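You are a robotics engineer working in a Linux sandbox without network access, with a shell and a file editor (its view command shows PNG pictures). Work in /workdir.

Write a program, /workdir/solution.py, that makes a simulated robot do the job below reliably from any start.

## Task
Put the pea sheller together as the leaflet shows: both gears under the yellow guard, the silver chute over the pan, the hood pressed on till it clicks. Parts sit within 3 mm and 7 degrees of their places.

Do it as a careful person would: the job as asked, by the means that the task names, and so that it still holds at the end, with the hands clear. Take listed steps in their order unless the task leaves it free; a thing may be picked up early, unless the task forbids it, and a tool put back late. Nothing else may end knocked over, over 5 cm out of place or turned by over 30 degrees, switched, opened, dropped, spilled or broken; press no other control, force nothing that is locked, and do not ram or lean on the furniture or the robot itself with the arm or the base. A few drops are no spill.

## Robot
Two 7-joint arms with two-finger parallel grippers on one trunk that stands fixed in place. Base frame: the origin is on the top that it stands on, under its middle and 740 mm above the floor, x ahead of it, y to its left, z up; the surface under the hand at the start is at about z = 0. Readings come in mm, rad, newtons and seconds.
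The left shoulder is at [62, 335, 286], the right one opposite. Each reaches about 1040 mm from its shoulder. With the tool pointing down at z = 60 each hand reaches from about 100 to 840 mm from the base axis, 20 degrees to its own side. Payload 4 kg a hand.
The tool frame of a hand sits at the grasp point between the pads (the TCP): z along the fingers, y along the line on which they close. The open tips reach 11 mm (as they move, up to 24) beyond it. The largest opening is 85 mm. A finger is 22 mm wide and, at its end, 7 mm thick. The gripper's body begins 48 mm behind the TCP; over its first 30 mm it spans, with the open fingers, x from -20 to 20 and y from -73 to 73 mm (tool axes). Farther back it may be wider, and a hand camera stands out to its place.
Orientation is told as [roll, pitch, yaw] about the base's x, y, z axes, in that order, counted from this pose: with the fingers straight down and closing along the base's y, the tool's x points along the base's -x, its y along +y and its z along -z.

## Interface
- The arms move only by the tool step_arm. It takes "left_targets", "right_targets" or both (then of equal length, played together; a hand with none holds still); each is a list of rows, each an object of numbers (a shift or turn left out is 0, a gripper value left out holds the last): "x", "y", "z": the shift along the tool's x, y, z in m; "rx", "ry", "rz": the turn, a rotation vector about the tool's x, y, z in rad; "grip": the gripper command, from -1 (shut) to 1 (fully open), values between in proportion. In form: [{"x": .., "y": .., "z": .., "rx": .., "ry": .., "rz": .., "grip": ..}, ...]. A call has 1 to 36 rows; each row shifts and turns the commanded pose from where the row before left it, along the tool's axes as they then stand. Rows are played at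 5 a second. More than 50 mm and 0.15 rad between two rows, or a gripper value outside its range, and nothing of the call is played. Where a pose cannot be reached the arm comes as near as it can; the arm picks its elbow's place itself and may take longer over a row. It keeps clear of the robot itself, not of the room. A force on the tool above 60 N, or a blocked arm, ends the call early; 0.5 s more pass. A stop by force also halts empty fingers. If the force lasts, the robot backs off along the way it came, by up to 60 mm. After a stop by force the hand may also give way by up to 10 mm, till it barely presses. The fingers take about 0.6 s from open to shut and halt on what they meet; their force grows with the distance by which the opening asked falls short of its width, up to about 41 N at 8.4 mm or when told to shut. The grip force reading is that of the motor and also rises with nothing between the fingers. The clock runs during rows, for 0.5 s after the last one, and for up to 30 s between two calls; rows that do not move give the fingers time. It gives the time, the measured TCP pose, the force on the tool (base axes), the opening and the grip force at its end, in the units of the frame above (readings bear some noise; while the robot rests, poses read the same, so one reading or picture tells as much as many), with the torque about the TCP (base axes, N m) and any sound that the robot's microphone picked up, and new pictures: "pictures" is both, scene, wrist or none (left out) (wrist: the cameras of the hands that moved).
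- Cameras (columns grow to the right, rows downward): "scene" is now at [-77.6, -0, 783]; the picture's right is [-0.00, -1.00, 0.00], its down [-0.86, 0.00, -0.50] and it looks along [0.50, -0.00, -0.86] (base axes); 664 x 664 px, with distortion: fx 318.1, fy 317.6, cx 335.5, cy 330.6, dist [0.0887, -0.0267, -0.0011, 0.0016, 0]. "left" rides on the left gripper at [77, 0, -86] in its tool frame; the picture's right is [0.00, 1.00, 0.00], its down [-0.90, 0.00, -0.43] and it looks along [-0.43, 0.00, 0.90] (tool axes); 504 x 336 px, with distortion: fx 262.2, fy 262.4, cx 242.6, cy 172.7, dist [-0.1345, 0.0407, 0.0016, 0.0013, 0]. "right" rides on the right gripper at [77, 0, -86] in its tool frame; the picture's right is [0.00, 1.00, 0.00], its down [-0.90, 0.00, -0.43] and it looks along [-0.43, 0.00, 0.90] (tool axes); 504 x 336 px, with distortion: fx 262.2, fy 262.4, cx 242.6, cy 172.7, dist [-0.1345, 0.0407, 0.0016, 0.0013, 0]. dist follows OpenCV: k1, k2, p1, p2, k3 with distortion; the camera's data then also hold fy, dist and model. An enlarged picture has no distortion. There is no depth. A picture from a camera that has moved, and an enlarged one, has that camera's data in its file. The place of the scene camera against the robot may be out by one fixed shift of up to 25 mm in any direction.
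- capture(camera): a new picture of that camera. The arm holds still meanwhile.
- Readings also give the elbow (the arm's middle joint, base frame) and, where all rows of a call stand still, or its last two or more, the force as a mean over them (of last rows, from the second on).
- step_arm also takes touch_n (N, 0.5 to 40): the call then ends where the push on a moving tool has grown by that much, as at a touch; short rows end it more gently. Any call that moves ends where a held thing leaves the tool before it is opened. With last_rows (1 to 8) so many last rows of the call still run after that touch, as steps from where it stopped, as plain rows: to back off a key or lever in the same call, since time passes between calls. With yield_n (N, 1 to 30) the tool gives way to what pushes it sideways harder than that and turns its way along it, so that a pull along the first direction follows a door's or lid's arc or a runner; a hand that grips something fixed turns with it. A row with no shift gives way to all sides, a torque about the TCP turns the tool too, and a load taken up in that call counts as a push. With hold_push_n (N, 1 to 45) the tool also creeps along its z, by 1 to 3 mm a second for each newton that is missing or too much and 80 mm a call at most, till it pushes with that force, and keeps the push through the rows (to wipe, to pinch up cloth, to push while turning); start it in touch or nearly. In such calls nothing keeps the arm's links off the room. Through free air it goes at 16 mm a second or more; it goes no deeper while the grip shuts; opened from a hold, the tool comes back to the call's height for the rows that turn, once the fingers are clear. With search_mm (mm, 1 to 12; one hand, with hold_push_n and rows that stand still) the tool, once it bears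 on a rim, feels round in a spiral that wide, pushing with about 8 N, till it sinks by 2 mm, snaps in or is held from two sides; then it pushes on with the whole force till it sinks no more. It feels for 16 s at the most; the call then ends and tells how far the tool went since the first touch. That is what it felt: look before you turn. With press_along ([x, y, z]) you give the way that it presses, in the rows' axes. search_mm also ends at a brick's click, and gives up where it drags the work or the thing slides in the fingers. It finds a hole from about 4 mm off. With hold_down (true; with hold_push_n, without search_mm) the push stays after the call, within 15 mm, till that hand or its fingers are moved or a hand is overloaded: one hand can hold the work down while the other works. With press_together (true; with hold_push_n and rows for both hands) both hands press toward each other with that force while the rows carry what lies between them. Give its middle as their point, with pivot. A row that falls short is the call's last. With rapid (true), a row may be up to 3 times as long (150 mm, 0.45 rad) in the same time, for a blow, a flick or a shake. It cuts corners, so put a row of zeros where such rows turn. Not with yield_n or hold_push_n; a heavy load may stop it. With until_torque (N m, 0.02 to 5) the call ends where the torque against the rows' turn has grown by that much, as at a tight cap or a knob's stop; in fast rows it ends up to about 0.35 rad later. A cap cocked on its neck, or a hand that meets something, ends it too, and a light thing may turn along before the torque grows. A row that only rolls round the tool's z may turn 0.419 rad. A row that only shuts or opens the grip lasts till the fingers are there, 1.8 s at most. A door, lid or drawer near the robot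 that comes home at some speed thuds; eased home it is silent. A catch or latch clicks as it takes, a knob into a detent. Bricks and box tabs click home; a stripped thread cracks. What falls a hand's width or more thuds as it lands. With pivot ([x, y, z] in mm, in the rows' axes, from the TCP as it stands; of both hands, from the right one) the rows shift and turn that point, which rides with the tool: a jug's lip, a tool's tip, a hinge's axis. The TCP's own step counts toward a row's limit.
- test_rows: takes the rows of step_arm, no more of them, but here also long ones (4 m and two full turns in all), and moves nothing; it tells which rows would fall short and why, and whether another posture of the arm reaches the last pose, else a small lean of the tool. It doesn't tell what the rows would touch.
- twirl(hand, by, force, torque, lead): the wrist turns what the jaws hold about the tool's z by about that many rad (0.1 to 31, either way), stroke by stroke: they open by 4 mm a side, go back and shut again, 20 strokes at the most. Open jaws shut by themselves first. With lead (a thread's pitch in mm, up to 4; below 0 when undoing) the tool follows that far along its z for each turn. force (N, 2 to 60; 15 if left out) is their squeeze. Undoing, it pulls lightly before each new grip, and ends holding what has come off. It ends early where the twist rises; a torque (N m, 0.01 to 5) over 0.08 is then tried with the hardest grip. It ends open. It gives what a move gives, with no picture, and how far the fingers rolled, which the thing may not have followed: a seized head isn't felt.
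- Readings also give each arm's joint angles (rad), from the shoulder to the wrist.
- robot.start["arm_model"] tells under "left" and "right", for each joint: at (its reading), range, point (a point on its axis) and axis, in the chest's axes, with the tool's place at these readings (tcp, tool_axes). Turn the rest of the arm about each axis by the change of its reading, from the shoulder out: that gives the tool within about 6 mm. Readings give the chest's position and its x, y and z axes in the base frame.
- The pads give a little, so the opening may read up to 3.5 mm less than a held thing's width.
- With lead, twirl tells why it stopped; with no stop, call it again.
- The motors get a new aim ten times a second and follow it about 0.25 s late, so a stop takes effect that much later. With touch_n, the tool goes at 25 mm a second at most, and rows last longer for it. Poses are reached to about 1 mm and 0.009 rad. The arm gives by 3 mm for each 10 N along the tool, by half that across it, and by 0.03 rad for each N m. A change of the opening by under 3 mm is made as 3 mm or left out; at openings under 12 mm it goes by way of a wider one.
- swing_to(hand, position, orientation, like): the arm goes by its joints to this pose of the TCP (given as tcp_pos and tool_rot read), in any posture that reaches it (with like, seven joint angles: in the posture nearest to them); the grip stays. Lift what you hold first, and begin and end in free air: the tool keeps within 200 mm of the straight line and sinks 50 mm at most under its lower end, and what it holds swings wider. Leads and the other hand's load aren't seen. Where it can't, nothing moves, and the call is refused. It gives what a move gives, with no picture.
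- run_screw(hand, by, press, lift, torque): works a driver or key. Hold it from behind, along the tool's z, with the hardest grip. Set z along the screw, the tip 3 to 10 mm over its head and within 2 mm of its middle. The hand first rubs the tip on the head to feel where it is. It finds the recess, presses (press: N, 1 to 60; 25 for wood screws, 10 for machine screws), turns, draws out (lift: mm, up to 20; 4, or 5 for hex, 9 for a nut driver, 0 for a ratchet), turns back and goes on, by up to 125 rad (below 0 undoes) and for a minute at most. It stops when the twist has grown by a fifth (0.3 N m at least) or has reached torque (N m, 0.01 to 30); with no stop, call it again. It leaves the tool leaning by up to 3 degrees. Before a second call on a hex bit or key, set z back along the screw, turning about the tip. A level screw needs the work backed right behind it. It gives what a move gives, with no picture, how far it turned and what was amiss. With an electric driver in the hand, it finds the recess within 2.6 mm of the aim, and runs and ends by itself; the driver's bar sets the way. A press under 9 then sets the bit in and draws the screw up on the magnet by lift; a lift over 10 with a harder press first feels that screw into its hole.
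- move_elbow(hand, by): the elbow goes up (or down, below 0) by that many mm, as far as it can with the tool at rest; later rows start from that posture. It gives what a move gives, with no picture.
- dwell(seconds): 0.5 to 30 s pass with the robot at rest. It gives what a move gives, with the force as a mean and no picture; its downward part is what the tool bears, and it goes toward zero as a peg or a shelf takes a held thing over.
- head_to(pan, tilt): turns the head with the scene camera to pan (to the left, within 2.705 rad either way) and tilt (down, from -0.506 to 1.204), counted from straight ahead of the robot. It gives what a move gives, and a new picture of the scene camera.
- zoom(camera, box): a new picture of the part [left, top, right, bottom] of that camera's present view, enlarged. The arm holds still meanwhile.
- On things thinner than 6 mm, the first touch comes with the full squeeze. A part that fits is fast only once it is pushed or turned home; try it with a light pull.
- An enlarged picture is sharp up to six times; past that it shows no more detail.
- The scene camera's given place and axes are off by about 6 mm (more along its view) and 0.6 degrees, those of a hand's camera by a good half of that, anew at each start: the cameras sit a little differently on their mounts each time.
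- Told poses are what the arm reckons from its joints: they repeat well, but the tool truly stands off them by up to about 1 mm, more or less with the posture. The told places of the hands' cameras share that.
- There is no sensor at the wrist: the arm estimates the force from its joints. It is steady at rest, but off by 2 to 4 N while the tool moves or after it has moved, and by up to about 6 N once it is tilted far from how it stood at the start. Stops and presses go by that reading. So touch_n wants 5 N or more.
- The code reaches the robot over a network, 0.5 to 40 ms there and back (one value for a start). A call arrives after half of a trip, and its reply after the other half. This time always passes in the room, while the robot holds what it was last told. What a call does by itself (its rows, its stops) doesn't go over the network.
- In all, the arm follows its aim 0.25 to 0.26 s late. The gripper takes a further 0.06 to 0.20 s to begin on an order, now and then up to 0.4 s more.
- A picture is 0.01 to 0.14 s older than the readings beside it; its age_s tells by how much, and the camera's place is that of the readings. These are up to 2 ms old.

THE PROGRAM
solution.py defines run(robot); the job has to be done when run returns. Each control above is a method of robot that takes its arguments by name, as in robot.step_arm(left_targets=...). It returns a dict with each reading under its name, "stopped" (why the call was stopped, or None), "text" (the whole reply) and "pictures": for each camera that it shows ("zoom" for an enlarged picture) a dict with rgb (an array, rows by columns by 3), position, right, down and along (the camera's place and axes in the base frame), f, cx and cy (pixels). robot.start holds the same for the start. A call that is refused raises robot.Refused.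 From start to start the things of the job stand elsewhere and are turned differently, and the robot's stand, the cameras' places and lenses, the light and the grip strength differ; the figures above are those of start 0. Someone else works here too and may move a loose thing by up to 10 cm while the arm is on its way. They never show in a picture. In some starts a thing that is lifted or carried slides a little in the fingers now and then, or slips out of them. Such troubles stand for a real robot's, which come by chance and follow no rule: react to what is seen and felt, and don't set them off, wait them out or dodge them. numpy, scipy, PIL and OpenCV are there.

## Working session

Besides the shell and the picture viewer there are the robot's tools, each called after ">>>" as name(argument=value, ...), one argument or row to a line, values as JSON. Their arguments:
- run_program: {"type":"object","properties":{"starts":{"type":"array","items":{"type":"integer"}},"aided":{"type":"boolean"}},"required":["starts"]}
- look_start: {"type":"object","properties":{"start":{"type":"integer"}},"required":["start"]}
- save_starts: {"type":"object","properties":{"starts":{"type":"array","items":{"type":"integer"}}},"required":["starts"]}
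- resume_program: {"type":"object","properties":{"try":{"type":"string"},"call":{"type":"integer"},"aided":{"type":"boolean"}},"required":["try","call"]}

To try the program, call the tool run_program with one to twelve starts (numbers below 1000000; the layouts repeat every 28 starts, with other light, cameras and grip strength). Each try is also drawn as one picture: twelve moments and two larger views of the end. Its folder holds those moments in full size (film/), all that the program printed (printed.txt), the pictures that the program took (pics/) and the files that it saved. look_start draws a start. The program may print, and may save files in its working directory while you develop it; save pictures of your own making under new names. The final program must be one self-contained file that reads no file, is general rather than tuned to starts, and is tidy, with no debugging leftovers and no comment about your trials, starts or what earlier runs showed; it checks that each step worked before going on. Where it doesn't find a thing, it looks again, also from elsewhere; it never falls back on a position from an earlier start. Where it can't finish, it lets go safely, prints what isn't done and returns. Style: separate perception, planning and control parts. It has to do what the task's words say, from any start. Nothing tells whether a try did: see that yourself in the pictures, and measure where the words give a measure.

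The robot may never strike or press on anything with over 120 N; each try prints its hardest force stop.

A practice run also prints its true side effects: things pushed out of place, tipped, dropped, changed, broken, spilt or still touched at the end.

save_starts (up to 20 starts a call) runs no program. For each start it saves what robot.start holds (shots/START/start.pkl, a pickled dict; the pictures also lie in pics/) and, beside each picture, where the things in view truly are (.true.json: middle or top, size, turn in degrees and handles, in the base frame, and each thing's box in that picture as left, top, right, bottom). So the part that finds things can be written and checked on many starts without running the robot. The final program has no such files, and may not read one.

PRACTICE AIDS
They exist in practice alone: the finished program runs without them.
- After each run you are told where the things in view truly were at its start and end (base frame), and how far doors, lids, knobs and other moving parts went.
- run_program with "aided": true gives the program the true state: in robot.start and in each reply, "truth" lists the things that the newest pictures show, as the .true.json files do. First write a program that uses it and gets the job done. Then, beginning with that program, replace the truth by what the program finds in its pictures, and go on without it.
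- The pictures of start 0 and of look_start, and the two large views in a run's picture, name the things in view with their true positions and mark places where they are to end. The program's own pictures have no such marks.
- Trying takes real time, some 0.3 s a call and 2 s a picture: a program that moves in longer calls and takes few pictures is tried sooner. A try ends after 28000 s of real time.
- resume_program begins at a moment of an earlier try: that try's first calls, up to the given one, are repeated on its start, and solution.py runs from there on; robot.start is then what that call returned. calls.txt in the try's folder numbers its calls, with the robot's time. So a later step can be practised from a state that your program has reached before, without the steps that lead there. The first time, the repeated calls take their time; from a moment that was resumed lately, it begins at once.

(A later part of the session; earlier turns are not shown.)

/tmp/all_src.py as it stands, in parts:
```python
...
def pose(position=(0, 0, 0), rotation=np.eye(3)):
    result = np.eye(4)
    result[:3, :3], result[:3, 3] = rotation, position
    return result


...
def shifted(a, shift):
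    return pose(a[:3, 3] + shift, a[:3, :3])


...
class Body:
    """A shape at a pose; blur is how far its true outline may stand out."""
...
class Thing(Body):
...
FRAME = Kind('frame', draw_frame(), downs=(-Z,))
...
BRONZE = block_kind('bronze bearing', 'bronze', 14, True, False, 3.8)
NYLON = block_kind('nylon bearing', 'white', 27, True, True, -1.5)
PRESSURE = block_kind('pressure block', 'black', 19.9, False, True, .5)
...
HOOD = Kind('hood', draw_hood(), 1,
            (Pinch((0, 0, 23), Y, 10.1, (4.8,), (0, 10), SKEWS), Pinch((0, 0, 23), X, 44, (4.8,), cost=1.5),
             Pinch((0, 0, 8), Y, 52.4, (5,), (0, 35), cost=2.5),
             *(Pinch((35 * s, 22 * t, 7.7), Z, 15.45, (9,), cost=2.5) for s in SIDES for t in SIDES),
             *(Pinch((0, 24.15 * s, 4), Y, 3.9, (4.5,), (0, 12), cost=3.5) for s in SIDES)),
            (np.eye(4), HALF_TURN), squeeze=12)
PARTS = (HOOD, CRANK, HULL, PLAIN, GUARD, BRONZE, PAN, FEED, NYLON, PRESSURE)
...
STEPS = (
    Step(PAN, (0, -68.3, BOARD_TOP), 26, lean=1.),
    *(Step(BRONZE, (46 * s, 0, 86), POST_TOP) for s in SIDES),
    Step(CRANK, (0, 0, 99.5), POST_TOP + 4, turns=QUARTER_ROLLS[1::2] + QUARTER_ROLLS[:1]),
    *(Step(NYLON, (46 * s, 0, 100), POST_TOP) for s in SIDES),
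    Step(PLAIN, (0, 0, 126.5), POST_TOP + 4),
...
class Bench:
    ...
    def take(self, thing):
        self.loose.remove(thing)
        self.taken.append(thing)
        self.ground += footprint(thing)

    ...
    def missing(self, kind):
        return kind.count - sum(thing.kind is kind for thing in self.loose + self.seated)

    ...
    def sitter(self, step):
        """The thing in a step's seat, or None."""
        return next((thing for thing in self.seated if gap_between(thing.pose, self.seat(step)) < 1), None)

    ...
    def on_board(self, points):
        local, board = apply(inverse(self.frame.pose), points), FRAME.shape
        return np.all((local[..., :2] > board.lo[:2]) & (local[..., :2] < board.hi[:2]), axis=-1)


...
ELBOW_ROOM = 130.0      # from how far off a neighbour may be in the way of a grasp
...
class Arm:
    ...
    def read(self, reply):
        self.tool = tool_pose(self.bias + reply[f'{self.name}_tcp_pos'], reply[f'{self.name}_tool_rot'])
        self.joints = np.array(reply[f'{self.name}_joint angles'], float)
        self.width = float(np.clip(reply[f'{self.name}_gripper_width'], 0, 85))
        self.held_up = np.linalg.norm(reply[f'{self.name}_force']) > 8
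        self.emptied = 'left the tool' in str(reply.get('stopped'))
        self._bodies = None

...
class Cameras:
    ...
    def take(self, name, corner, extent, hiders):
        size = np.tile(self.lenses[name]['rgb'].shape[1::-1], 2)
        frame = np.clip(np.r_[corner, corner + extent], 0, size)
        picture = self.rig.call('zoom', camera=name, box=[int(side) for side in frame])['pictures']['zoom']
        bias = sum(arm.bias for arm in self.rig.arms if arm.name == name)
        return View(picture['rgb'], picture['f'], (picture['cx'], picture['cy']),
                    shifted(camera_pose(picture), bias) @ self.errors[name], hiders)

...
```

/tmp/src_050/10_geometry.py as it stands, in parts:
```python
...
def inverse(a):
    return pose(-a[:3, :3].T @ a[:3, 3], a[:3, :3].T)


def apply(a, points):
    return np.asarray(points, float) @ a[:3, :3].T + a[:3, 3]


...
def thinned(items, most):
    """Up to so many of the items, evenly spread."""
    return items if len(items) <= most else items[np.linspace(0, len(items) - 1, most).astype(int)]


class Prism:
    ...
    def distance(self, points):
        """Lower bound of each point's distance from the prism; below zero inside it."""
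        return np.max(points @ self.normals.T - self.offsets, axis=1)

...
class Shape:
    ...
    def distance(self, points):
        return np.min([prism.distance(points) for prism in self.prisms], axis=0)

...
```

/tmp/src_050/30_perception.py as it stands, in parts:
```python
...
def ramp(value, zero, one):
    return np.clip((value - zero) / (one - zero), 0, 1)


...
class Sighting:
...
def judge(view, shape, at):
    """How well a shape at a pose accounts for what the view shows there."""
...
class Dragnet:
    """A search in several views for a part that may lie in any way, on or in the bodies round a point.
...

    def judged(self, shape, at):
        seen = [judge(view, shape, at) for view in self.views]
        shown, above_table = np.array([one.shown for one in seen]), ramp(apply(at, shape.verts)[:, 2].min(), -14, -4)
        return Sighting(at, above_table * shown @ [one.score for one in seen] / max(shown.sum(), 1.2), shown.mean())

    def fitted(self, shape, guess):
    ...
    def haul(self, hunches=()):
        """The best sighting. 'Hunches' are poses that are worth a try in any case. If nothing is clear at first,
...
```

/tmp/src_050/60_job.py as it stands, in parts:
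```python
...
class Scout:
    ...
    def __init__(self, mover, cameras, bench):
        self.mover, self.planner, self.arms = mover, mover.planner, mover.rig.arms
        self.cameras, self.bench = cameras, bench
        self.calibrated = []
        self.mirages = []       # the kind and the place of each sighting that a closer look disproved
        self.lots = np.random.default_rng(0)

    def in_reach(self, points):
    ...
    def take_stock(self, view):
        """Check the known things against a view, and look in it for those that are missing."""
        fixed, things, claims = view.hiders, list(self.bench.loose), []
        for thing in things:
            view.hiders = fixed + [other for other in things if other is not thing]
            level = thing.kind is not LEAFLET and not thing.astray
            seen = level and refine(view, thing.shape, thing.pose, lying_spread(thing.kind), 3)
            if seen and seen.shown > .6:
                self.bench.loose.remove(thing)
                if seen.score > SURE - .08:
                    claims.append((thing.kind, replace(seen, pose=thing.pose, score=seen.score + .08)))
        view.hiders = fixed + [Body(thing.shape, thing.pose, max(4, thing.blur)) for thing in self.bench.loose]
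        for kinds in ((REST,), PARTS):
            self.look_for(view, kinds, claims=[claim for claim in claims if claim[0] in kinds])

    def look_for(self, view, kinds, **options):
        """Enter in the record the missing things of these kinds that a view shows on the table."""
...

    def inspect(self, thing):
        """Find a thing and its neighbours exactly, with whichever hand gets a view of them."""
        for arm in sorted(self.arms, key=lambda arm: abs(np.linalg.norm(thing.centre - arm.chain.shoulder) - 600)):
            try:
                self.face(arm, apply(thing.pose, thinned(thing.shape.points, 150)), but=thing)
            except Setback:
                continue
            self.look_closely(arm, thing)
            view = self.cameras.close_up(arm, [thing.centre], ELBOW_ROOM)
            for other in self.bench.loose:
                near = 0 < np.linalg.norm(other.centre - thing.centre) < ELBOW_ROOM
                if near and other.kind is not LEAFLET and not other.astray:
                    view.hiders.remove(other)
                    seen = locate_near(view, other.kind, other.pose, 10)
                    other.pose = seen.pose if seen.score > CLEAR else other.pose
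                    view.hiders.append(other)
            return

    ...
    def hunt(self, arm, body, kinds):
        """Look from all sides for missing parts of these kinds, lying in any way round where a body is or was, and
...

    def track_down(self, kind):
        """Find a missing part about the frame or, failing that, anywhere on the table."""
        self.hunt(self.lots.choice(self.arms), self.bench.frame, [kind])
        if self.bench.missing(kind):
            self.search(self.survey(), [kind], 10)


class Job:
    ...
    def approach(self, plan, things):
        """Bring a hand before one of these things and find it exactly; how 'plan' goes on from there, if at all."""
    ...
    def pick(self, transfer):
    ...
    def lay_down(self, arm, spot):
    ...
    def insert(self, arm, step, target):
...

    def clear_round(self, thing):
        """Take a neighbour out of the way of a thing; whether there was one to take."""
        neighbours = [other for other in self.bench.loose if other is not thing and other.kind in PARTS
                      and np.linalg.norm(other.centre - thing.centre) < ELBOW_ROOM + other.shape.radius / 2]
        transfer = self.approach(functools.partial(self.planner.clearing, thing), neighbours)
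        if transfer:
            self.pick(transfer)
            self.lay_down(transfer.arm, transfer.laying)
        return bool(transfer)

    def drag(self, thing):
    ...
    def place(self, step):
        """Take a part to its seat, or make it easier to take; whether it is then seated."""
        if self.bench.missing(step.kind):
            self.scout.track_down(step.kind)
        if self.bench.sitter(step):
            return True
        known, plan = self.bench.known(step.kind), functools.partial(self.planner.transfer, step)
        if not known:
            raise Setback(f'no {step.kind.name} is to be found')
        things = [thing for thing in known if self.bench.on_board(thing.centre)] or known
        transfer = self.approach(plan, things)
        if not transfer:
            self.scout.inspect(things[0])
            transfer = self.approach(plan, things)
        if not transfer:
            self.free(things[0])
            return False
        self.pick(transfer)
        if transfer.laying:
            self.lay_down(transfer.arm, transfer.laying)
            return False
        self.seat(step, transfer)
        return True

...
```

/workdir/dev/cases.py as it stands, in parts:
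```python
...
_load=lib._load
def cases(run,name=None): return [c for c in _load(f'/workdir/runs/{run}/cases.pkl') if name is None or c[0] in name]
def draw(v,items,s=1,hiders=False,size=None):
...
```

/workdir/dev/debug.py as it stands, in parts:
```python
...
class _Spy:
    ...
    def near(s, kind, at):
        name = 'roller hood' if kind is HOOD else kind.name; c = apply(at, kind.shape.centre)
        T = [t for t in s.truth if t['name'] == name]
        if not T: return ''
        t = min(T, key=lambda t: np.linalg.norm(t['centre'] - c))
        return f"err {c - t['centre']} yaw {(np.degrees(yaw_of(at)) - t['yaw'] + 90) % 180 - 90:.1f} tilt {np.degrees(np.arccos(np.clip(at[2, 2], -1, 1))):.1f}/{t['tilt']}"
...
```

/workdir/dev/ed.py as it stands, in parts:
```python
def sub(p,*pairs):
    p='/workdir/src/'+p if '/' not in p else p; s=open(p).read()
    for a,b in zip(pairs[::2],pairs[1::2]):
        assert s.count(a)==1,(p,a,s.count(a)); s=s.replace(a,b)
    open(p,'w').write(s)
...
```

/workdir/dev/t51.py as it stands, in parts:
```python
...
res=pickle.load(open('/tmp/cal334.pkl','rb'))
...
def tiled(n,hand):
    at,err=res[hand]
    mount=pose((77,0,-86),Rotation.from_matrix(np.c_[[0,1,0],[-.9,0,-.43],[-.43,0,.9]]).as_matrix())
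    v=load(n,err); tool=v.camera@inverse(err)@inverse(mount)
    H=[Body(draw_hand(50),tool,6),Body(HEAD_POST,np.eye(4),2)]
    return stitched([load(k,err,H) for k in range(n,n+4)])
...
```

View /tmp/frame.png

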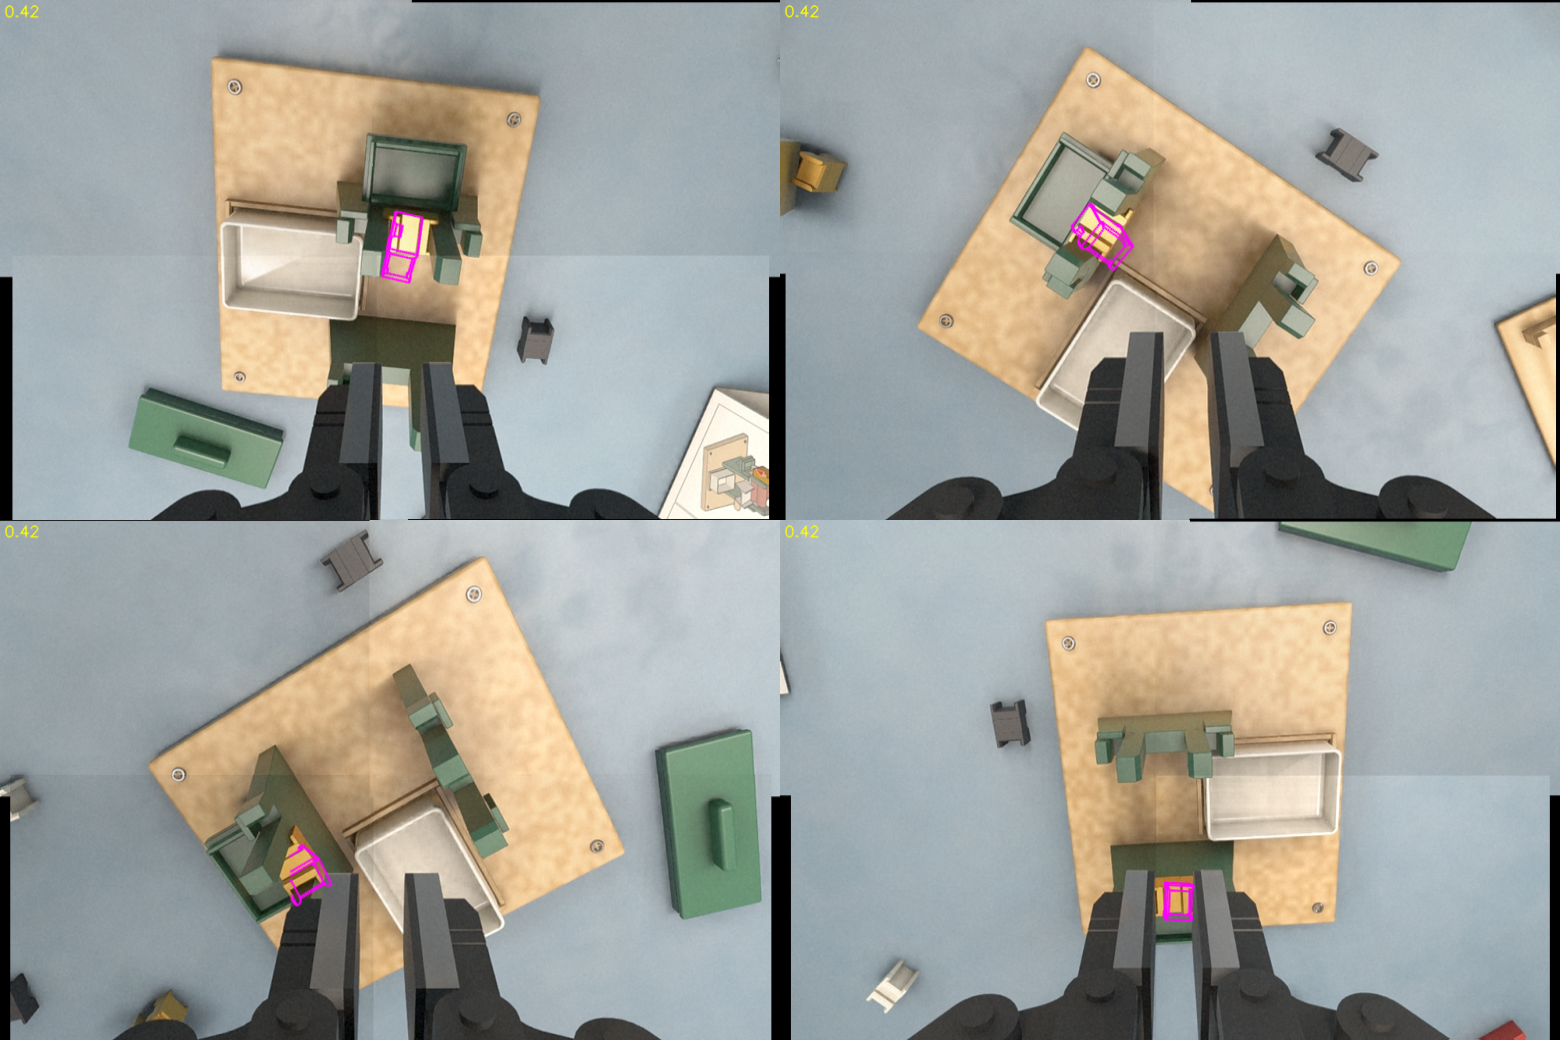

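View /tmp/guard.png

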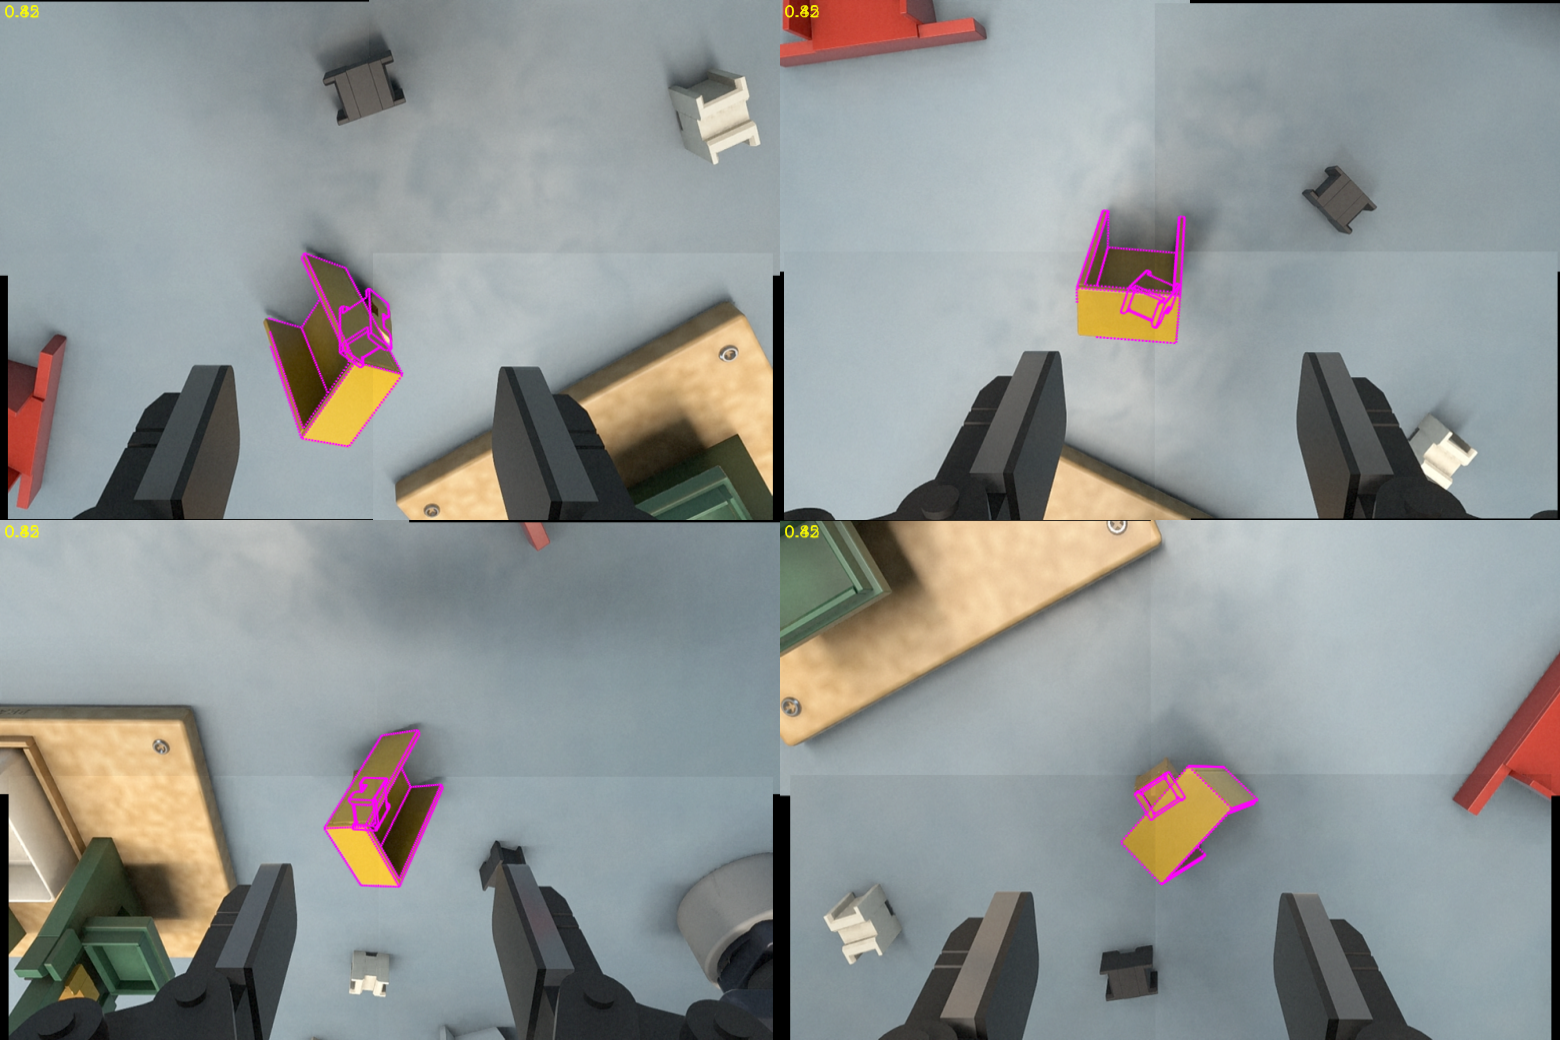

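```bash
cd /workdir; grep -n "^SURE\|^CLEAR" src/*.py; cat runs/050_start334/printed.txt | head -3; sed -n 100,330p src/30_perception.py
```

```text
src/30_perception.py:7:SURE = .5       # the score from which a sighting counts
src/30_perception.py:8:CLEAR = .63     # and from which there is no need to look for a better one
Setback: the pea pan slipped out of the fingers.
Setback: the bronze bearing slipped out of the fingers.
Setback: there is no way to take the bronze bearing.

    def slopes(self):
        return [cv2.Sobel(self.tones, cv2.CV_32F, *order) / 8 for order in ((1, 0), (0, 1))]

    def texture(self):
        """The products xx, yy and xy of the sharp edges' unit normals, at a quarter of the size."""
        right, down = self.slopes
        products = np.stack([np.sum(a * b, axis=2) for a, b in ((right, right), (down, down), (right, down))], axis=2)
        power = products[..., :1] + products[..., 1:2] + 1e-6
        return quartered(products / power * ramp(np.sqrt(power), 5, 14))

    def strokes(self):
        """For eight directions, how surely an edge that faces that way runs through or near each pixel."""
        right, down = self.slopes
        maps = []
        for angle in np.arange(8) * np.pi / 8:
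            c, s = np.float32(np.cos(angle)), np.float32(np.sin(angle))
            across, along = np.linalg.norm(c * right + s * down, axis=2), np.linalg.norm(c * down - s * right, axis=2)
            line = np.zeros((3, 3), np.uint8)
            line[1 + round(s), 1 + round(c)] = line[1 - round(s), 1 - round(c)] = 1
            ridge = ramp(across - along, 1, 6) * (across >= cv2.dilate(across, line))
            maps.append(np.maximum.reduce([weight * cv2.dilate(ridge, np.ones((size, size), np.uint8))
                                           for size, weight in ((1, 1), (3, .75), (5, .25))]))
        return np.array(maps)


def in_sight(points, eye, bodies):
    """Which points none of the bodies hides from the eye."""
    shown = np.ones(len(points), bool)
    rays = points - eye
    for body in bodies:
        nearest = np.clip(rays @ (body.centre - eye) / np.sum(rays * rays, axis=1), 0, 1)
        test = shown & (np.linalg.norm(eye + rays * nearest[:, None] - body.centre, axis=1) < body.shape.radius)
        if test.any():
            shown[test] = ~body.hides(points[test], eye, body.blur)
    return shown


def facing_of(across):
    """To which of the eight directions of strokes these directions in a picture belong."""
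    return np.round(np.arctan2(across[..., 1], across[..., 0]) * 8 / np.pi).astype(int) % 8


def outline(view, shape, at, most):
    """The edge points of a shape that a view shows, their pixels, the directions across the edges there,
    and what share they are of all that face the camera."""
    points, tangents = shape.edges_seen(apply(inverse(at), view.eye), most)
    shown = view.shows(apply(at, points))
    pixels = view.pixels(apply(at, points[shown]))
    along = unit(view.pixels(apply(at, points[shown] + .5 * tangents[shown])) - pixels)
    return points[shown], pixels, along[:, ::-1] * (-1, 1), shown.sum() / max(len(shown), 1)


def painted(view, shape, at, most):
    """For each colour of a shape, the pixels at which a view should show it."""
    points, paints = shape.skin_seen(apply(inverse(at), view.eye), most)
    points = apply(at, points)
    shown = view.shows(points)
    pixels = np.round(view.pixels(points)).astype(int)
    groups = {name: pixels[shown & (paints == name)] for name in shape.paints}
    return {name: group for name, group in groups.items() if len(group) > 3}


def nearest_edges(view, pixels, across, reach):
    """How far across each pixel the best edge within reach lies, and how clear it is."""
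    steps = np.arange(-reach - 2, reach + 3)
    lines = pixels[:, None] + across[:, None] * steps[:, None]
    profile = 0
    for side in range(-2, 3):
        at = (lines + side * across[:, None, ::-1] * (1, -1)).astype(np.float32)
        profile += cv2.remap(view.tones, at[..., 0], at[..., 1], cv2.INTER_LINEAR, borderMode=cv2.BORDER_REPLICATE) / 5
    slope = np.linalg.norm(profile[:, 2:] - profile[:, :-2], axis=2) / 2
    middle = slope[:, 1:-1]
    peaks = (middle >= slope[:, :-2]) & (middle > slope[:, 2:]) & (middle > 2)
    merit = peaks * np.sqrt(middle) * np.exp(-.5 * (steps[2:-2] / (.6 * reach)) ** 2)
    rows, best = np.arange(len(pixels)), merit.argmax(axis=1)
    before, peak, after = (slope[rows, best + k] for k in range(3))
    offsets = steps[2:-2][best] + .5 * (before - after) / np.minimum(before - 2 * peak + after, -1e-6)
    found = merit[rows, best] > 0
    return np.where(found, offsets, 0), found * np.minimum(peak / 8, 1)


def adjust(shape, views, placing, spread, reaches, start=0):
    """The unknowns x that best lay the shape, at the pose placing(x, view), onto the edges in all views.
    The unknowns are expected near zero, within their spread."""
    spread = np.array(spread, float)
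    x = np.zeros(len(spread)) + start
    for reach in reaches:
        matches, weights, scales = [], [], []
        for view in views:
            at = placing(x, view)
            points, pixels, across, _ = outline(view, shape, at, 900)
            if len(points):
                span = max(2, int(reach / view.grain(apply(at, shape.middle))))
                offsets, clearness = nearest_edges(view, pixels, across, span)
                matches.append((view, points, pixels + across * offsets[:, None], across))
                weights.append(clearness)
                scales.append(np.full(len(points), .4 * span))
        if not matches:
            break

        def misses(trial):
            return np.concatenate([np.sum((view.pixels(apply(placing(trial, view), points)) - targets) * across, axis=1)
                                   for view, points, targets, across in matches])
        miss, weights, scales = misses(x), np.concatenate(weights), np.concatenate(scales)
        slopes = np.array([(misses(x + probe / 1000) - miss) * 1000 for probe in np.diag(spread)]).T
        step = np.zeros(len(x))
        for _ in range(6):
            trusted = slopes.T * weights / (1 + ((miss + slopes @ step) / scales) ** 2) ** 2 / 2
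            step = np.linalg.solve(trusted @ slopes + np.eye(len(x)), -trusted @ miss - x / spread)
        x = x + step * spread
    return x


@dataclass(eq=False)
class Sighting:
    pose: np.ndarray
    score: float = 0.0
    shown: float = 0.0      # the share of its outline that nothing hides
    colours: int = 0        # how many of its colours could be checked


def score_of(seen):
    return seen.score


def support(view, pixels, across, grain):
    """For each of these pixels of an outline, how surely an edge runs through it."""
    slack = np.hypot(.7, .35 / grain)
    offsets, clearness = nearest_edges(view, pixels, across, int(2 * slack + 1))
    return ramp(clearness, .1, .6) * np.exp(-.5 * (offsets / slack) ** 2)


def judge(view, shape, at):
    """How well a shape at a pose accounts for what the view shows there."""
    _, pixels, across, shown = outline(view, shape, at, 600)
    spots = painted(view, shape, at, 80)
    colours = [view.paint(name)[spots[name][:, 1], spots[name][:, 0]].mean() for name in spots]
    if len(pixels) < 12 or not colours:
        return Sighting(at)
    edges = support(view, pixels, across, view.grain(apply(at, shape.middle))).mean()
    return Sighting(at, edges * ramp(min(colours), 0, .65) * ramp(shown, .05, .3), shown, len(set(spots) - {'shade'}))


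def refine(view, shape, guess, spread, reach, axes=np.eye(3)):
    """Fit a shape that is near a guess; spread bounds the shifts and turns of its middle in the given axes."""
    pivot = pose(apply(guess, shape.middle), axes)
    rest = inverse(pivot) @ guess
    finest = np.clip(2.5 * view.grain(pivot[:3, 3]), .5, reach)
    x = adjust(shape, [view], lambda x, _: pivot @ nudge(x) @ rest, spread, np.geomspace(reach, finest, 6))
    return judge(view, shape, pivot @ nudge(x) @ rest)


def polished(view, shape, seen, spread, axes):
    """A middling sighting, or a better one next to it: the two edges of a thin wall are easily mistaken."""
    for _ in range(2):
        if not .4 < seen.score < .85:
            break
        hops = np.array(list(itertools.product((-1, 0, 1), repeat=2))) * np.minimum(spread[:2], 1.6) @ axes.T[:2]
        better = max((refine(view, shape, shifted(seen.pose, hop), spread, 1.2, axes) for hop in hops), key=score_of)
        if better.score < seen.score + .04:
            break
        seen = better
    return seen


def coarse_grain(shape):
    return max(.75, shape.radius / 40)


def turn_steps(shape, span):
    """Angles up to span either way, close enough together for a search."""
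    count = int(np.ceil(span * shape.radius / (2.8 * coarse_grain(shape))))
    return np.arange(-count, count + 1) * span / max(count, 1)


def locate(view, shape, guesses, reach, spread, axes=np.eye(3)):
    """The best sighting of a shape within reach (across and down the picture) of any of the guesses, which
    share about one middle. They are slid in the plane of the first two axes; the best few are then fitted."""
    middle, grain = apply(guesses[0], shape.middle), coarse_grain(shape)
    size = np.linalg.norm(shape.verts - shape.middle, axis=1).max()
    patch = view.crop(middle, 1.3 * size + np.max(reach) + 6 * grain, grain)
    span = (np.ones(2) * reach / grain).astype(int)

    def slide(maps, pixels, *first):
        windows = sliding_window_view(maps, 2 * span[::-1] + 1, axis=(-2, -1))
        column, row = np.clip(np.round(pixels).astype(int) - span, 0, len(patch.rgb) - 2 * span - 1).T
        return windows[(*first, row, column)].sum(axis=0) / (len(pixels) + 4)
    ranked = []
    for guess in guesses:
        _, pixels, across, _ = outline(patch, shape, guess, 260)
        colours = [slide(patch.paint(name), spots) for name, spots in painted(patch, shape, guess, 40).items()]
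        if len(pixels) > 10 and colours:
            merit = slide(patch.strokes, pixels, facing_of(across)) * (.3 + np.mean(colours, axis=0))
            shift = np.array(np.unravel_index(merit.argmax(), merit.shape)[::-1]) - span
            start = apply(guess, shape.middle)
            moved = patch.points_at(patch.pixels(start) + shift, start, axes[:, 2]) - start
            ranked.append((merit.max(), shifted(guess, moved)))
    ranked.sort(key=lambda entry: -entry[0])
    best, tried = Sighting(guesses[0]), []
    for merit, guess in ranked:
        if len(tried) == 4 or merit < max(.3, .82 * ranked[0][0]):
            break
        if all(angle_between(guess, other) > .2 or gap_between(guess, other) > 3 * grain for other in tried):
            tried.append(guess)
            best = max(best, refine(view, shape, guess, spread, 2.8 * grain, axes), key=score_of)
    return polished(view, shape, best, spread, axes) if view.grain(middle) < .6 else best


def lying_spread(kind):
    """How far a thing may be off its resting pose: rollers may lean on something, and the frame is first seen
    by a camera whose height is still in doubt."""
    if kind is FRAME:
        return 15, 15, 15, .0003, .0003, .2
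    return (10, 10, 4, .06, .06, .2) if kind in (PLAIN, CRANK) else (10, 10, .5, .005, .005, .2)


def grounded(view, kind, seen):
    """A sighting, slid along the line of sight onto the table or the board if it all but rests there."""
    down, twin = kind.down_of(seen.pose)
    middle = apply(seen.pose, kind.shape.middle)
    level = turned_about(seen.pose, middle, rotvec_of(rotation_between(twin[:3, :3] @ down, -Z)))
    lift = min(np.array([0, BOARD_TOP]) - apply(level, kind.shape.verts)[:, 2].min(), key=abs)
    if kind is FRAME or abs(lift) > 5 or angle_between(level, seen.pose) > .09:
        return seen
    ray = middle - view.eye
    level = shifted(level, ray * lift / ray[2])
    return replace(seen, pose=level) if judge(view, kind.shape, level).score > seen.score - .2 else seen
```

```bash
cd /workdir/dev; grep -n "class Body" -A32 ../src/10_geometry.py; grep -n "def distance" -A12 ../src/10_geometry.py; cat > t52.py <<'E'
from cases import *
rows=[]
for f in sorted(glob.glob('/workdir/runs/*/log.txt')):
    if 'haul' not in open(f).read(): continue
    run=f.split('/')[-2]
    try: cs=[c for c in _load(f.replace('log.txt','cases.pkl')) if c[0]=='haul']
    except Exception as e: print(run,'ERR',e); continue
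    for name,n,a,r,t in cs:
        views,kind=a[0],a[1]
        if r.score<.45: continue
        bodies=[b for b in views[0].hiders if getattr(b,'kind',None) in PARTS]
        pts=apply(r.pose,thinned(kind.shape.skin,300))
        def depth(bs): 
            return min([20]+[b.shape.distance(apply(inverse(b.pose),pts)).min() for b in bs])
        same=[b for b in bodies if b.kind is kind]
        nm='roller hood' if kind is HOOD else kind.name; c=apply(r.pose,kind.shape.centre)
        T=[x for x in t['t'] if x['name']==nm and all(np.linalg.norm(x['centre']-apply(b.pose,b.shape.centre))>4 for b in same)]
        err=min([np.linalg.norm(x['centre']-c) for x in T],default=-1)
        print(run,n,kind.name[:6],f'{r.score:.2f} shown {r.shown:.2f} err {err:.0f} same {depth(same):.1f} all {depth(bodies):.1f}',flush=True)
E
export OMP_NUM_THREADS=1; timeout 400 python t52.py > /tmp/t52.txt; wc -l /tmp/t52.txt; awk '$NF<-1.5' /tmp/t52.txt; echo; awk '$8>6 || $8<0' /tmp/t52.txt | head -40
```

```text
223:class Body:
224-    """A shape at a pose; blur is how far its true outline may stand out."""
225-    shape: Shape
226-    pose: np.ndarray
227-    blur: float = .4
228-
229-    @property
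230-    def centre(self):
231-        return apply(self.pose, self.shape.centre)
232-
233-    @property
234-    def bounds(self):
235-        """The lowest and the highest corner of a box round it."""
236-        half = np.abs(self.pose[:3, :3]) @ (self.shape.hi - self.shape.centre)
237-        return self.centre - half, self.centre + half
238-
239-    def near(self, lo, hi):
240-        """Whether it may reach into the box between these corners."""
241-        least, most = self.bounds
242-        return (least < hi).all() and (most > lo).all()
243-
244-    def hides(self, points, eye, grow):
245-        back = inverse(self.pose)
246-        return self.shape.hides(apply(back, points), apply(back, eye), grow)
247-
248-    def clearance(self, points, radii=0.0):
249-        """The least distance of these points, or balls, from the body."""
250-        local = apply(inverse(self.pose), points)
251-        rough = np.max(np.maximum(self.shape.lo - local, local - self.shape.hi), axis=1) - radii
252-        close = rough < 30
253-        if not close.any():
254-            return 30.0
255-        return np.min(self.shape.distance(local[close]) - np.broadcast_to(radii, len(points))[close])
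98:    def distance(self, points):
99-        """Lower bound of each point's distance from the prism; below zero inside it."""
100-        return np.max(points @ self.normals.T - self.offsets, axis=1)
101-
102-    def hides(self, points, eye, grow):
103-        """Which points the prism, grown by that much, hides from the eye; none if it is the eye's own housing."""
104-        hidden = np.zeros(len(points), bool)
105-        rays = points - eye
106-        nearest = np.clip(rays @ (self.centre - eye) / np.sum(rays * rays, axis=1), 0, 1)
107-        close = np.linalg.norm(eye + rays * nearest[:, None] - self.centre, axis=1) < self.radius + 2 * abs(grow)
108-        if close.any() and self.distance(eye[None]) > grow:
109-            rate = rays[close] @ self.normals.T
110-            rate[np.abs(rate) < 1e-9] = 1e-9
--
194:    def distance(self, points):
195-        return np.min([prism.distance(points) for prism in self.prisms], axis=0)
196-
197-    def hides(self, points, eye, grow=-.06):
198-        hidden = np.zeros(len(points), bool)
199-        for prism in self.prisms:
200-            hidden[~hidden] = prism.hides(points[~hidden], eye, grow)
201-        return hidden
202-
203-    def edges_seen(self, eye, most):
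204-        """Up to so many points on edges that show from the eye, and the edges' directions."""
205-        rays = eye - self.points
206-        left, right = np.sum(rays * self.left, axis=1), np.sum(rays * self.right, axis=1)
78 /tmp/t52.txt

020_start109 ERR name '_load' is not defined
020_start112 ERR name '_load' is not defined
020_start114 ERR name '_load' is not defined
020_start115 ERR name '_load' is not defined
020_start116 ERR name '_load' is not defined
020_start117 ERR name '_load' is not defined
020_start119 ERR name '_load' is not defined
020_start120 ERR name '_load' is not defined
020_start99 ERR name '_load' is not defined
021_start113 ERR name '_load' is not defined
021_start116 ERR name '_load' is not defined
021_start118 ERR name '_load' is not defined
021_start122 ERR name '_load' is not defined
021_start123 ERR name '_load' is not defined
021_start124 ERR name '_load' is not defined
021_start125 ERR name '_load' is not defined
021_start126 ERR name '_load' is not defined
021_start127 ERR name '_load' is not defined
021_start129 ERR name '_load' is not defined
021_start130 ERR name '_load' is not defined
022_start203 ERR name '_load' is not defined
022_start206 ERR name '_load' is not defined
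022_start211 ERR name '_load' is not defined
023_start131 ERR name '_load' is not defined
023_start132 ERR name '_load' is not defined
023_start133 ERR name '_load' is not defined
023_start134 ERR name '_load' is not defined
023_start135 ERR name '_load' is not defined
023_start136 ERR name '_load' is not defined
023_start137 ERR name '_load' is not defined
023_start138 ERR name '_load' is not defined
028_start222 ERR name '_load' is not defined
029_start224 ERR name '_load' is not defined
029_start225 ERR name '_load' is not defined
029_start228 ERR name '_load' is not defined
029_start229 ERR name '_load' is not defined
029_start230 ERR name '_load' is not defined
030_start242 ERR name '_load' is not defined
031_start253 ERR name '_load' is not defined
031_start257 ERR name '_load' is not defined
```

>>> save_starts(
  starts=[334],
)

```text
shots/334: start.pkl, pics/000_scene.true.json, pics/000_right.true.json, pics/000_left.true.json
```

```bash
cd /workdir/dev; sed -i '1a from cases import _load' t52.py; export OMP_NUM_THREADS=1; timeout 500 python t52.py > /tmp/t52.txt; wc -l /tmp/t52.txt; echo deep; awk '$NF<-1.2' /tmp/t52.txt; echo wrong; awk '$8>6 || $8<0' /tmp/t52.txt | head -50
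```

```text
135 /tmp/t52.txt
deep
023_start137 221 pressu 0.48 shown 0.53 err 294 same 20.0 all -4.4
033_start13 380 pressu 0.64 shown 0.32 err 107 same 20.0 all -4.0
033_start13 415 pressu 0.46 shown 0.37 err 130 same -3.3 all -3.8
034_start1 284 pressu 0.48 shown 0.66 err 211 same -3.2 all -4.3
037_start11 227 pressu 0.51 shown 0.71 err 259 same 20.0 all -3.3
wrong
020_start114 87 pea pa 0.75 shown 0.83 err 2 same 20.0 all 20.0
020_start120 294 hull c 0.80 shown 0.89 err 2 same 20.0 all 8.0
020_start99 87 pea pa 0.82 shown 0.80 err 1 same 20.0 all 20.0
021_start113 77 pea pa 0.84 shown 0.49 err 2 same 20.0 all 20.0
021_start113 417 hood 0.55 shown 0.42 err 14 same 20.0 all 20.0
021_start116 283 hull c 0.89 shown 0.76 err 0 same 20.0 all 7.9
021_start124 491 feed c 0.61 shown 1.00 err 3 same 20.0 all 20.0
021_start130 80 pea pa 0.73 shown 0.89 err 2 same 20.0 all 20.0
023_start133 245 hull c 0.83 shown 0.80 err 1 same 20.0 all 20.0
023_start133 393 feed c 0.75 shown 0.80 err 2 same 20.0 all 9.0
023_start136 383 gear g 0.92 shown 0.75 err 1 same 20.0 all 20.0
023_start137 221 pressu 0.48 shown 0.53 err 294 same 20.0 all -4.4
023_start137 264 pressu 0.75 shown 0.75 err -1 same 20.0 all 20.0
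023_start138 368 feed c 0.74 shown 0.69 err 1 same 20.0 all 2.1
028_start222 285 hull c 0.86 shown 0.88 err -1 same 20.0 all 8.9
029_start224 136 crank  0.65 shown 0.40 err -1 same 20.0 all 20.0
029_start224 415 hood 0.70 shown 0.52 err -1 same 20.0 all 20.0
029_start225 376 feed c 0.64 shown 1.00 err -1 same 20.0 all 20.0
029_start225 405 feed c 0.63 shown 1.00 err -1 same 20.0 all 20.0
029_start225 434 feed c 0.63 shown 1.00 err -1 same 20.0 all 20.0
029_start225 463 feed c 0.64 shown 1.00 err -1 same 20.0 all 20.0
029_start225 492 feed c 0.63 shown 1.00 err -1 same 20.0 all 20.0
029_start225 521 feed c 0.65 shown 1.00 err -1 same 20.0 all 20.0
029_start225 550 feed c 0.62 shown 1.00 err -1 same 20.0 all 20.0
029_start225 579 feed c 0.63 shown 1.00 err -1 same 20.0 all 20.0
029_start225 608 feed c 0.63 shown 1.00 err -1 same 20.0 all 20.0
029_start225 637 feed c 0.64 shown 1.00 err -1 same 20.0 all 20.0
029_start229 265 pressu 0.70 shown 0.72 err -1 same 20.0 all 20.0
031_start257 116 bronze 0.77 shown 0.77 err -1 same 20.0 all 20.0
031_start257 167 gear g 0.69 shown 0.65 err -1 same 20.0 all 1.5
031_start257 224 bronze 0.72 shown 0.72 err -1 same 20.0 all 20.0
031_start257 261 bronze 0.71 shown 0.73 err -1 same 20.0 all 20.0
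031_start257 296 bronze 0.79 shown 0.73 err -1 same 20.0 all 20.0
031_start257 333 bronze 0.75 shown 0.73 err -1 same 20.0 all 20.0
031_start257 368 bronze 0.71 shown 0.72 err -1 same 20.0 all 19.8
031_start257 405 bronze 0.76 shown 0.72 err -1 same 20.0 all 19.8
031_start257 440 bronze 0.77 shown 0.72 err -1 same 20.0 all 19.9
031_start257 477 bronze 0.68 shown 0.73 err -1 same 20.0 all 19.8
031_start257 512 bronze 0.78 shown 0.73 err -1 same 20.0 all 20.0
031_start258 157 nylon  0.50 shown 0.48 err -1 same 20.0 all 20.0
031_start259 252 nylon  0.70 shown 0.50 err -1 same 20.0 all 20.0
032_start257 114 bronze 0.74 shown 0.81 err -1 same 20.0 all 20.0
032_start257 168 bronze 0.78 shown 0.76 err -1 same 20.0 all 20.0
033_start13 380 pressu 0.64 shown 0.32 err 107 same 20.0 all -4.0
033_start13 415 pressu 0.46 shown 0.37 err 130 same -3.3 all -3.8
033_start3 260 bronze 0.66 shown 0.28 err 227 same -1.0 all -1.0
033_start7 130 bronze 0.50 shown 0.28 err 135 same 16.1 all 8.5
034_start1 284 pressu 0.48 shown 0.66 err 211 same -3.2 all -4.3
036_start261 267 feed c 0.72 shown 0.87 err -1 same 20.0 all 2.2
036_start261 347 gear g 0.83 shown 0.57 err -1 same 20.0 all 20.0
```

```bash
cd /workdir/dev; sed -i 's/same=\[b for b in bodies if b.kind is kind\]/same=[b for b in bodies if b.kind is kind]; fr=[b for b in views[0].hiders if b.shape in (FRAME.shape,REST.shape,LEAFLET.shape)]/; s/all {depth(bodies):.1f}/all {depth(bodies):.1f} frame {depth(fr):.1f}/' t52.py; export OMP_NUM_THREADS=1; timeout 500 python t52.py > /tmp/t52.txt; awk '$NF<-0.8' /tmp/t52.txt
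python - <<'E'
import sys; sys.path.insert(0,'/workdir/dev')
from ed import *
sub('60_job.py', """        self.mirages = []       # the kind and the place of each sighting that a closer look disproved
""", """        self.mirages = []       # the kind and the place of each sighting that a closer look disproved
        self.gone = []          # the missing parts that are no longer seen as they lay
""")
sub('60_job.py', """                    claims.append((thing.kind, replace(seen, pose=thing.pose, score=seen.score + .08)))
""", """                    claims.append((thing.kind, replace(seen, pose=thing.pose, score=seen.score + .08)))
                else:
                    self.gone.append(thing)
""")
sub('60_job.py', """            self.look_for(view, kinds, claims=[claim for claim in claims if claim[0] in kinds])
""", """            self.look_for(view, kinds, claims=[claim for claim in claims if claim[0] in kinds])
        self.gone = [thing for thing in self.gone if thing.kind in PARTS and self.bench.missing(thing.kind)]
""")
sub('60_job.py', """    def inspect(self, thing):
        \"\"\"Find a thing and its neighbours exactly, with whichever hand gets a view of them.\"\"\"
        for arm in sorted(self.arms, key=lambda arm: abs(np.linalg.norm(thing.centre - arm.chain.shoulder) - 600)):
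""", """    def arms_for(self, thing):
        \"\"\"The arms, with the one first that has a thing at the handier reach.\"\"\"
        return sorted(self.arms, key=lambda arm: abs(np.linalg.norm(thing.centre - arm.chain.shoulder) - 600))

    def inspect(self, thing):
        \"\"\"Find a thing and its neighbours exactly, with whichever hand gets a view of them.\"\"\"
        for arm in self.arms_for(thing):
""")
sub('60_job.py', """    def track_down(self, kind):
""", """    def find_toppled(self):
        \"\"\"Look all round each place from which a part has gone; the parts that are found askew on the table.\"\"\"
        known = list(self.bench.loose)
        while self.gone:
            thing = self.gone.pop()
            if self.bench.missing(thing.kind):
                self.hunt(self.arms_for(thing)[0], thing, [thing.kind])
        return [thing for thing in self.bench.loose
                if thing not in known and thing.astray and not self.bench.on_board(thing.centre)]

    def track_down(self, kind):
""")
sub('60_job.py', """    def clear_round(self, thing):
        \"\"\"Take a neighbour out of the way of a thing; whether there was one to take.\"\"\"
        neighbours = [other for other in self.bench.loose if other is not thing and other.kind in PARTS
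                      and np.linalg.norm(other.centre - thing.centre) < ELBOW_ROOM + other.shape.radius / 2]
        transfer = self.approach(functools.partial(self.planner.clearing, thing), neighbours)
        if transfer:
            self.pick(transfer)
            self.lay_down(transfer.arm, transfer.laying)
        return bool(transfer)
""", """    def take_away(self, things, centre):
        \"\"\"Lay one of these things down well away from the 'centre' thing; whether there was one to take.\"\"\"
        transfer = self.approach(functools.partial(self.planner.clearing, centre), things)
        if transfer:
            self.pick(transfer)
            self.lay_down(transfer.arm, transfer.laying)
        return bool(transfer)

    def clear_round(self, thing):
        \"\"\"Take a neighbour out of the way of a thing; whether there was one to take.\"\"\"
        neighbours = [other for other in self.bench.loose if other is not thing and other.kind in PARTS
                      and np.linalg.norm(other.centre - thing.centre) < ELBOW_ROOM + other.shape.radius / 2]
        return self.take_away(neighbours, thing)

    def retrieve(self, kind):
        \"\"\"Find a missing part. In falling it may have toppled another one, which now leans over it.\"\"\"
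        for thing in self.scout.find_toppled():
            if self.bench.missing(kind):
                self.take_away([thing], thing)
        if self.bench.missing(kind):
            self.scout.track_down(kind)
""")
sub('60_job.py', """        if self.bench.missing(step.kind):
            self.scout.track_down(step.kind)
        if self.bench.sitter(step):""", """        if self.bench.missing(step.kind):
            self.retrieve(step.kind)
        if self.bench.sitter(step):""")
E
```

```text
033_start13 380 pressu 0.64 shown 0.32 err 107 same 20.0 all -4.0 frame -4.1
033_start13 415 pressu 0.46 shown 0.37 err 130 same -3.3 all -3.8 frame -3.5
033_start7 130 bronze 0.50 shown 0.28 err 135 same 16.1 all 8.5 frame -5.9
034_start1 284 pressu 0.48 shown 0.66 err 211 same -3.2 all -4.3 frame -1.9
```

```bash
cd /workdir; grep -h "PRINT home" runs/*/log.txt | awk '{print $5, $(NF-2), $(NF-1), $NF}' | sort -k3 -n | awk '{n++; if ($3>1.5) print} END {print n}' | head -40
python - <<'E'
import sys; sys.path.insert(0,'/workdir/dev')
from ed import *
sub('30_perception.py', """    def judged(self, shape, at):
        seen = [judge(view, shape, at) for view in self.views]
        shown, above_table = np.array([one.shown for one in seen]), ramp(apply(at, shape.verts)[:, 2].min(), -14, -4)
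        return Sighting(at, above_table * shown @ [one.score for one in seen] / max(shown.sum(), 1.2), shown.mean())
""", """    def room_for(self, shape, at):
        \"\"\"1 for a pose that is clear of the table and the bodies, and down to 0 for one that cuts into them.\"\"\"
        skin = apply(at, thinned(shape.skin, 300))
        clearance = min(body.clearance(skin) for body in self.bodies)
        return ramp(apply(at, shape.verts)[:, 2].min(), -14, -4) * ramp(clearance, -4, -2.5)

    def judged(self, shape, at):
        seen = [judge(view, shape, at) for view in self.views]
        shown = np.array([one.shown for one in seen])
        fit = shown @ [one.score for one in seen] / max(shown.sum(), 1.2)
        return Sighting(at, fit * self.room_for(shape, at), shown.mean())
""")
E
grep -n "def thinned" -A4 src/*.py; cd dev; export OMP_NUM_THREADS=1 OPENBLAS_NUM_THREADS=1; (python t51.py frame & python t51.py guard; wait)
```

```text
pea 0.83/0.74 1.6 0.01
pea 0.91/0.78 1.6 0.01
pea 0.30/0.12 1.7 0.01
pea 0.52/0.19 1.7 0.01
pea 0.75/0.41 1.7 0.04
pea 0.93/0.58 1.7 0.02
gear 0.83/0.53 1.9 0.00
pea 0.70/0.24 1.9 0.04
pea 0.58/0.20 2.0 0.04
pea 0.74/0.59 2.1 0.00
pea 0.73/0.78 2.2 0.02
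pea 0.55/0.22 3.0 0.07
pea 0.56/0.22 3.1 0.07
205
src/10_geometry.py:75:def thinned(items, most):
src/10_geometry.py-76-    """Up to so many of the items, evenly spread."""
src/10_geometry.py-77-    return items if len(items) <= most else items[np.linspace(0, len(items) - 1, most).astype(int)]
src/10_geometry.py-78-
src/10_geometry.py-79-
[(0, -68.3, 17.8), (-46, 0, 86), (46, 0, 86)]
0.38004214415168125 0.7389092688093569 [449.08 -27.55 119.23]
gear guard 0.822101757426687 0.9777699364855328 [ 265.84 -117.12   39.31] [0.38 0.   0.92] False 7.59323263168335
bronze bearing 0.4483864106124335 0.22207253200219335 [ 277.57 -104.21   19.86] [-0.17 -0.96 -0.23] False 17.828346967697144
```

```bash
cd /workdir; python - <<'E'
import sys; sys.path.insert(0,'/workdir/dev')
from ed import *
sub('30_perception.py', """        skin = apply(at, thinned(shape.skin, 300))
        clearance = min(body.clearance(skin) for body in self.bodies)
""", """        points = apply(at, np.vstack([thinned(shape.skin, 300), *(prism.centre for prism in shape.prisms)]))
        clearance = min(body.clearance(points) for body in self.bodies)
""")
E
cd dev; sed -i 's/pts=apply(r.pose,thinned(kind.shape.skin,300))/pts=apply(r.pose,np.vstack([thinned(kind.shape.skin,300),*(p.centre for p in kind.shape.prisms)]))/' t52.py
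cat > t53.py <<'E'
from t51 import *
for k in (BRONZE,NYLON,PRESSURE): print(k.name,k.shape.distance(np.array([p.centre for p in k.shape.prisms])))
at=res['left'][0]
views=[tiled(n,'right') for n in (129,136,142,148)]
for v in views: v.camera=shifted(v.camera,(at-res['right'][0])[:3,3]*(1,1,0))
bodies=[Body(FRAME.shape,at)]+[Thing(s.kind.shape,at@pose(s.seat),kind=s.kind) for s in STEPS[:2]]
room=Dragnet.room_for
for seed,mode in ((0,0),(0,1),(1,0),(1,1)):
    Dragnet.room_for=room if mode else (lambda *a:1)
    net=Dragnet(views,BRONZE,np.r_[490,-30,72],bodies,np.random.default_rng(seed)); s=net.haul([bodies[-1].pose])
    print(seed,mode,s.score,s.shown,apply(s.pose,BRONZE.shape.middle),flush=True)
E
export OMP_NUM_THREADS=1 OPENBLAS_NUM_THREADS=1; (python t53.py & python t52.py > /tmp/t52.txt; wait); awk '$NF<-1.2 || $(NF-2)<-1.2' /tmp/t52.txt
```

```text
bronze bearing [-4.45 -3.09 -3.09 -1.48 -1.48 -1.48 -1.48]
nylon bearing [-4.45 -3.09 -3.09 -1.48 -1.48 -1.48 -1.48]
pressure block [-4.45 -3.09 -3.09 -1.48 -1.48 -1.48 -1.48]
0 0 0.40576580445223626 0.6254627792204555 [445.17 -30.01  98.7 ]
0 1 0.3851149810069974 0.7596082902629535 [448.2  -28.46 119.81]
1 0 0.42019984763589685 0.8057293780231263 [446.19 -29.57 112.93]
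1 1 0.3885504793134145 0.8106690980113685 [447.04 -30.43 113.86]
023_start137 221 pressu 0.48 shown 0.53 err 294 same 20.0 all -4.4 frame 2.5
033_start13 380 pressu 0.64 shown 0.32 err 107 same 20.0 all -4.0 frame -4.1
033_start13 415 pressu 0.46 shown 0.37 err 130 same -3.3 all -3.8 frame -3.5
033_start3 260 bronze 0.66 shown 0.28 err 227 same -4.2 all -4.2 frame 0.2
033_start7 130 bronze 0.50 shown 0.28 err 135 same 16.1 all 8.5 frame -5.9
034_start1 284 pressu 0.48 shown 0.66 err 211 same -3.2 all -4.3 frame -1.9
037_start11 227 pressu 0.51 shown 0.71 err 259 same 20.0 all -3.3 frame 0.1
```

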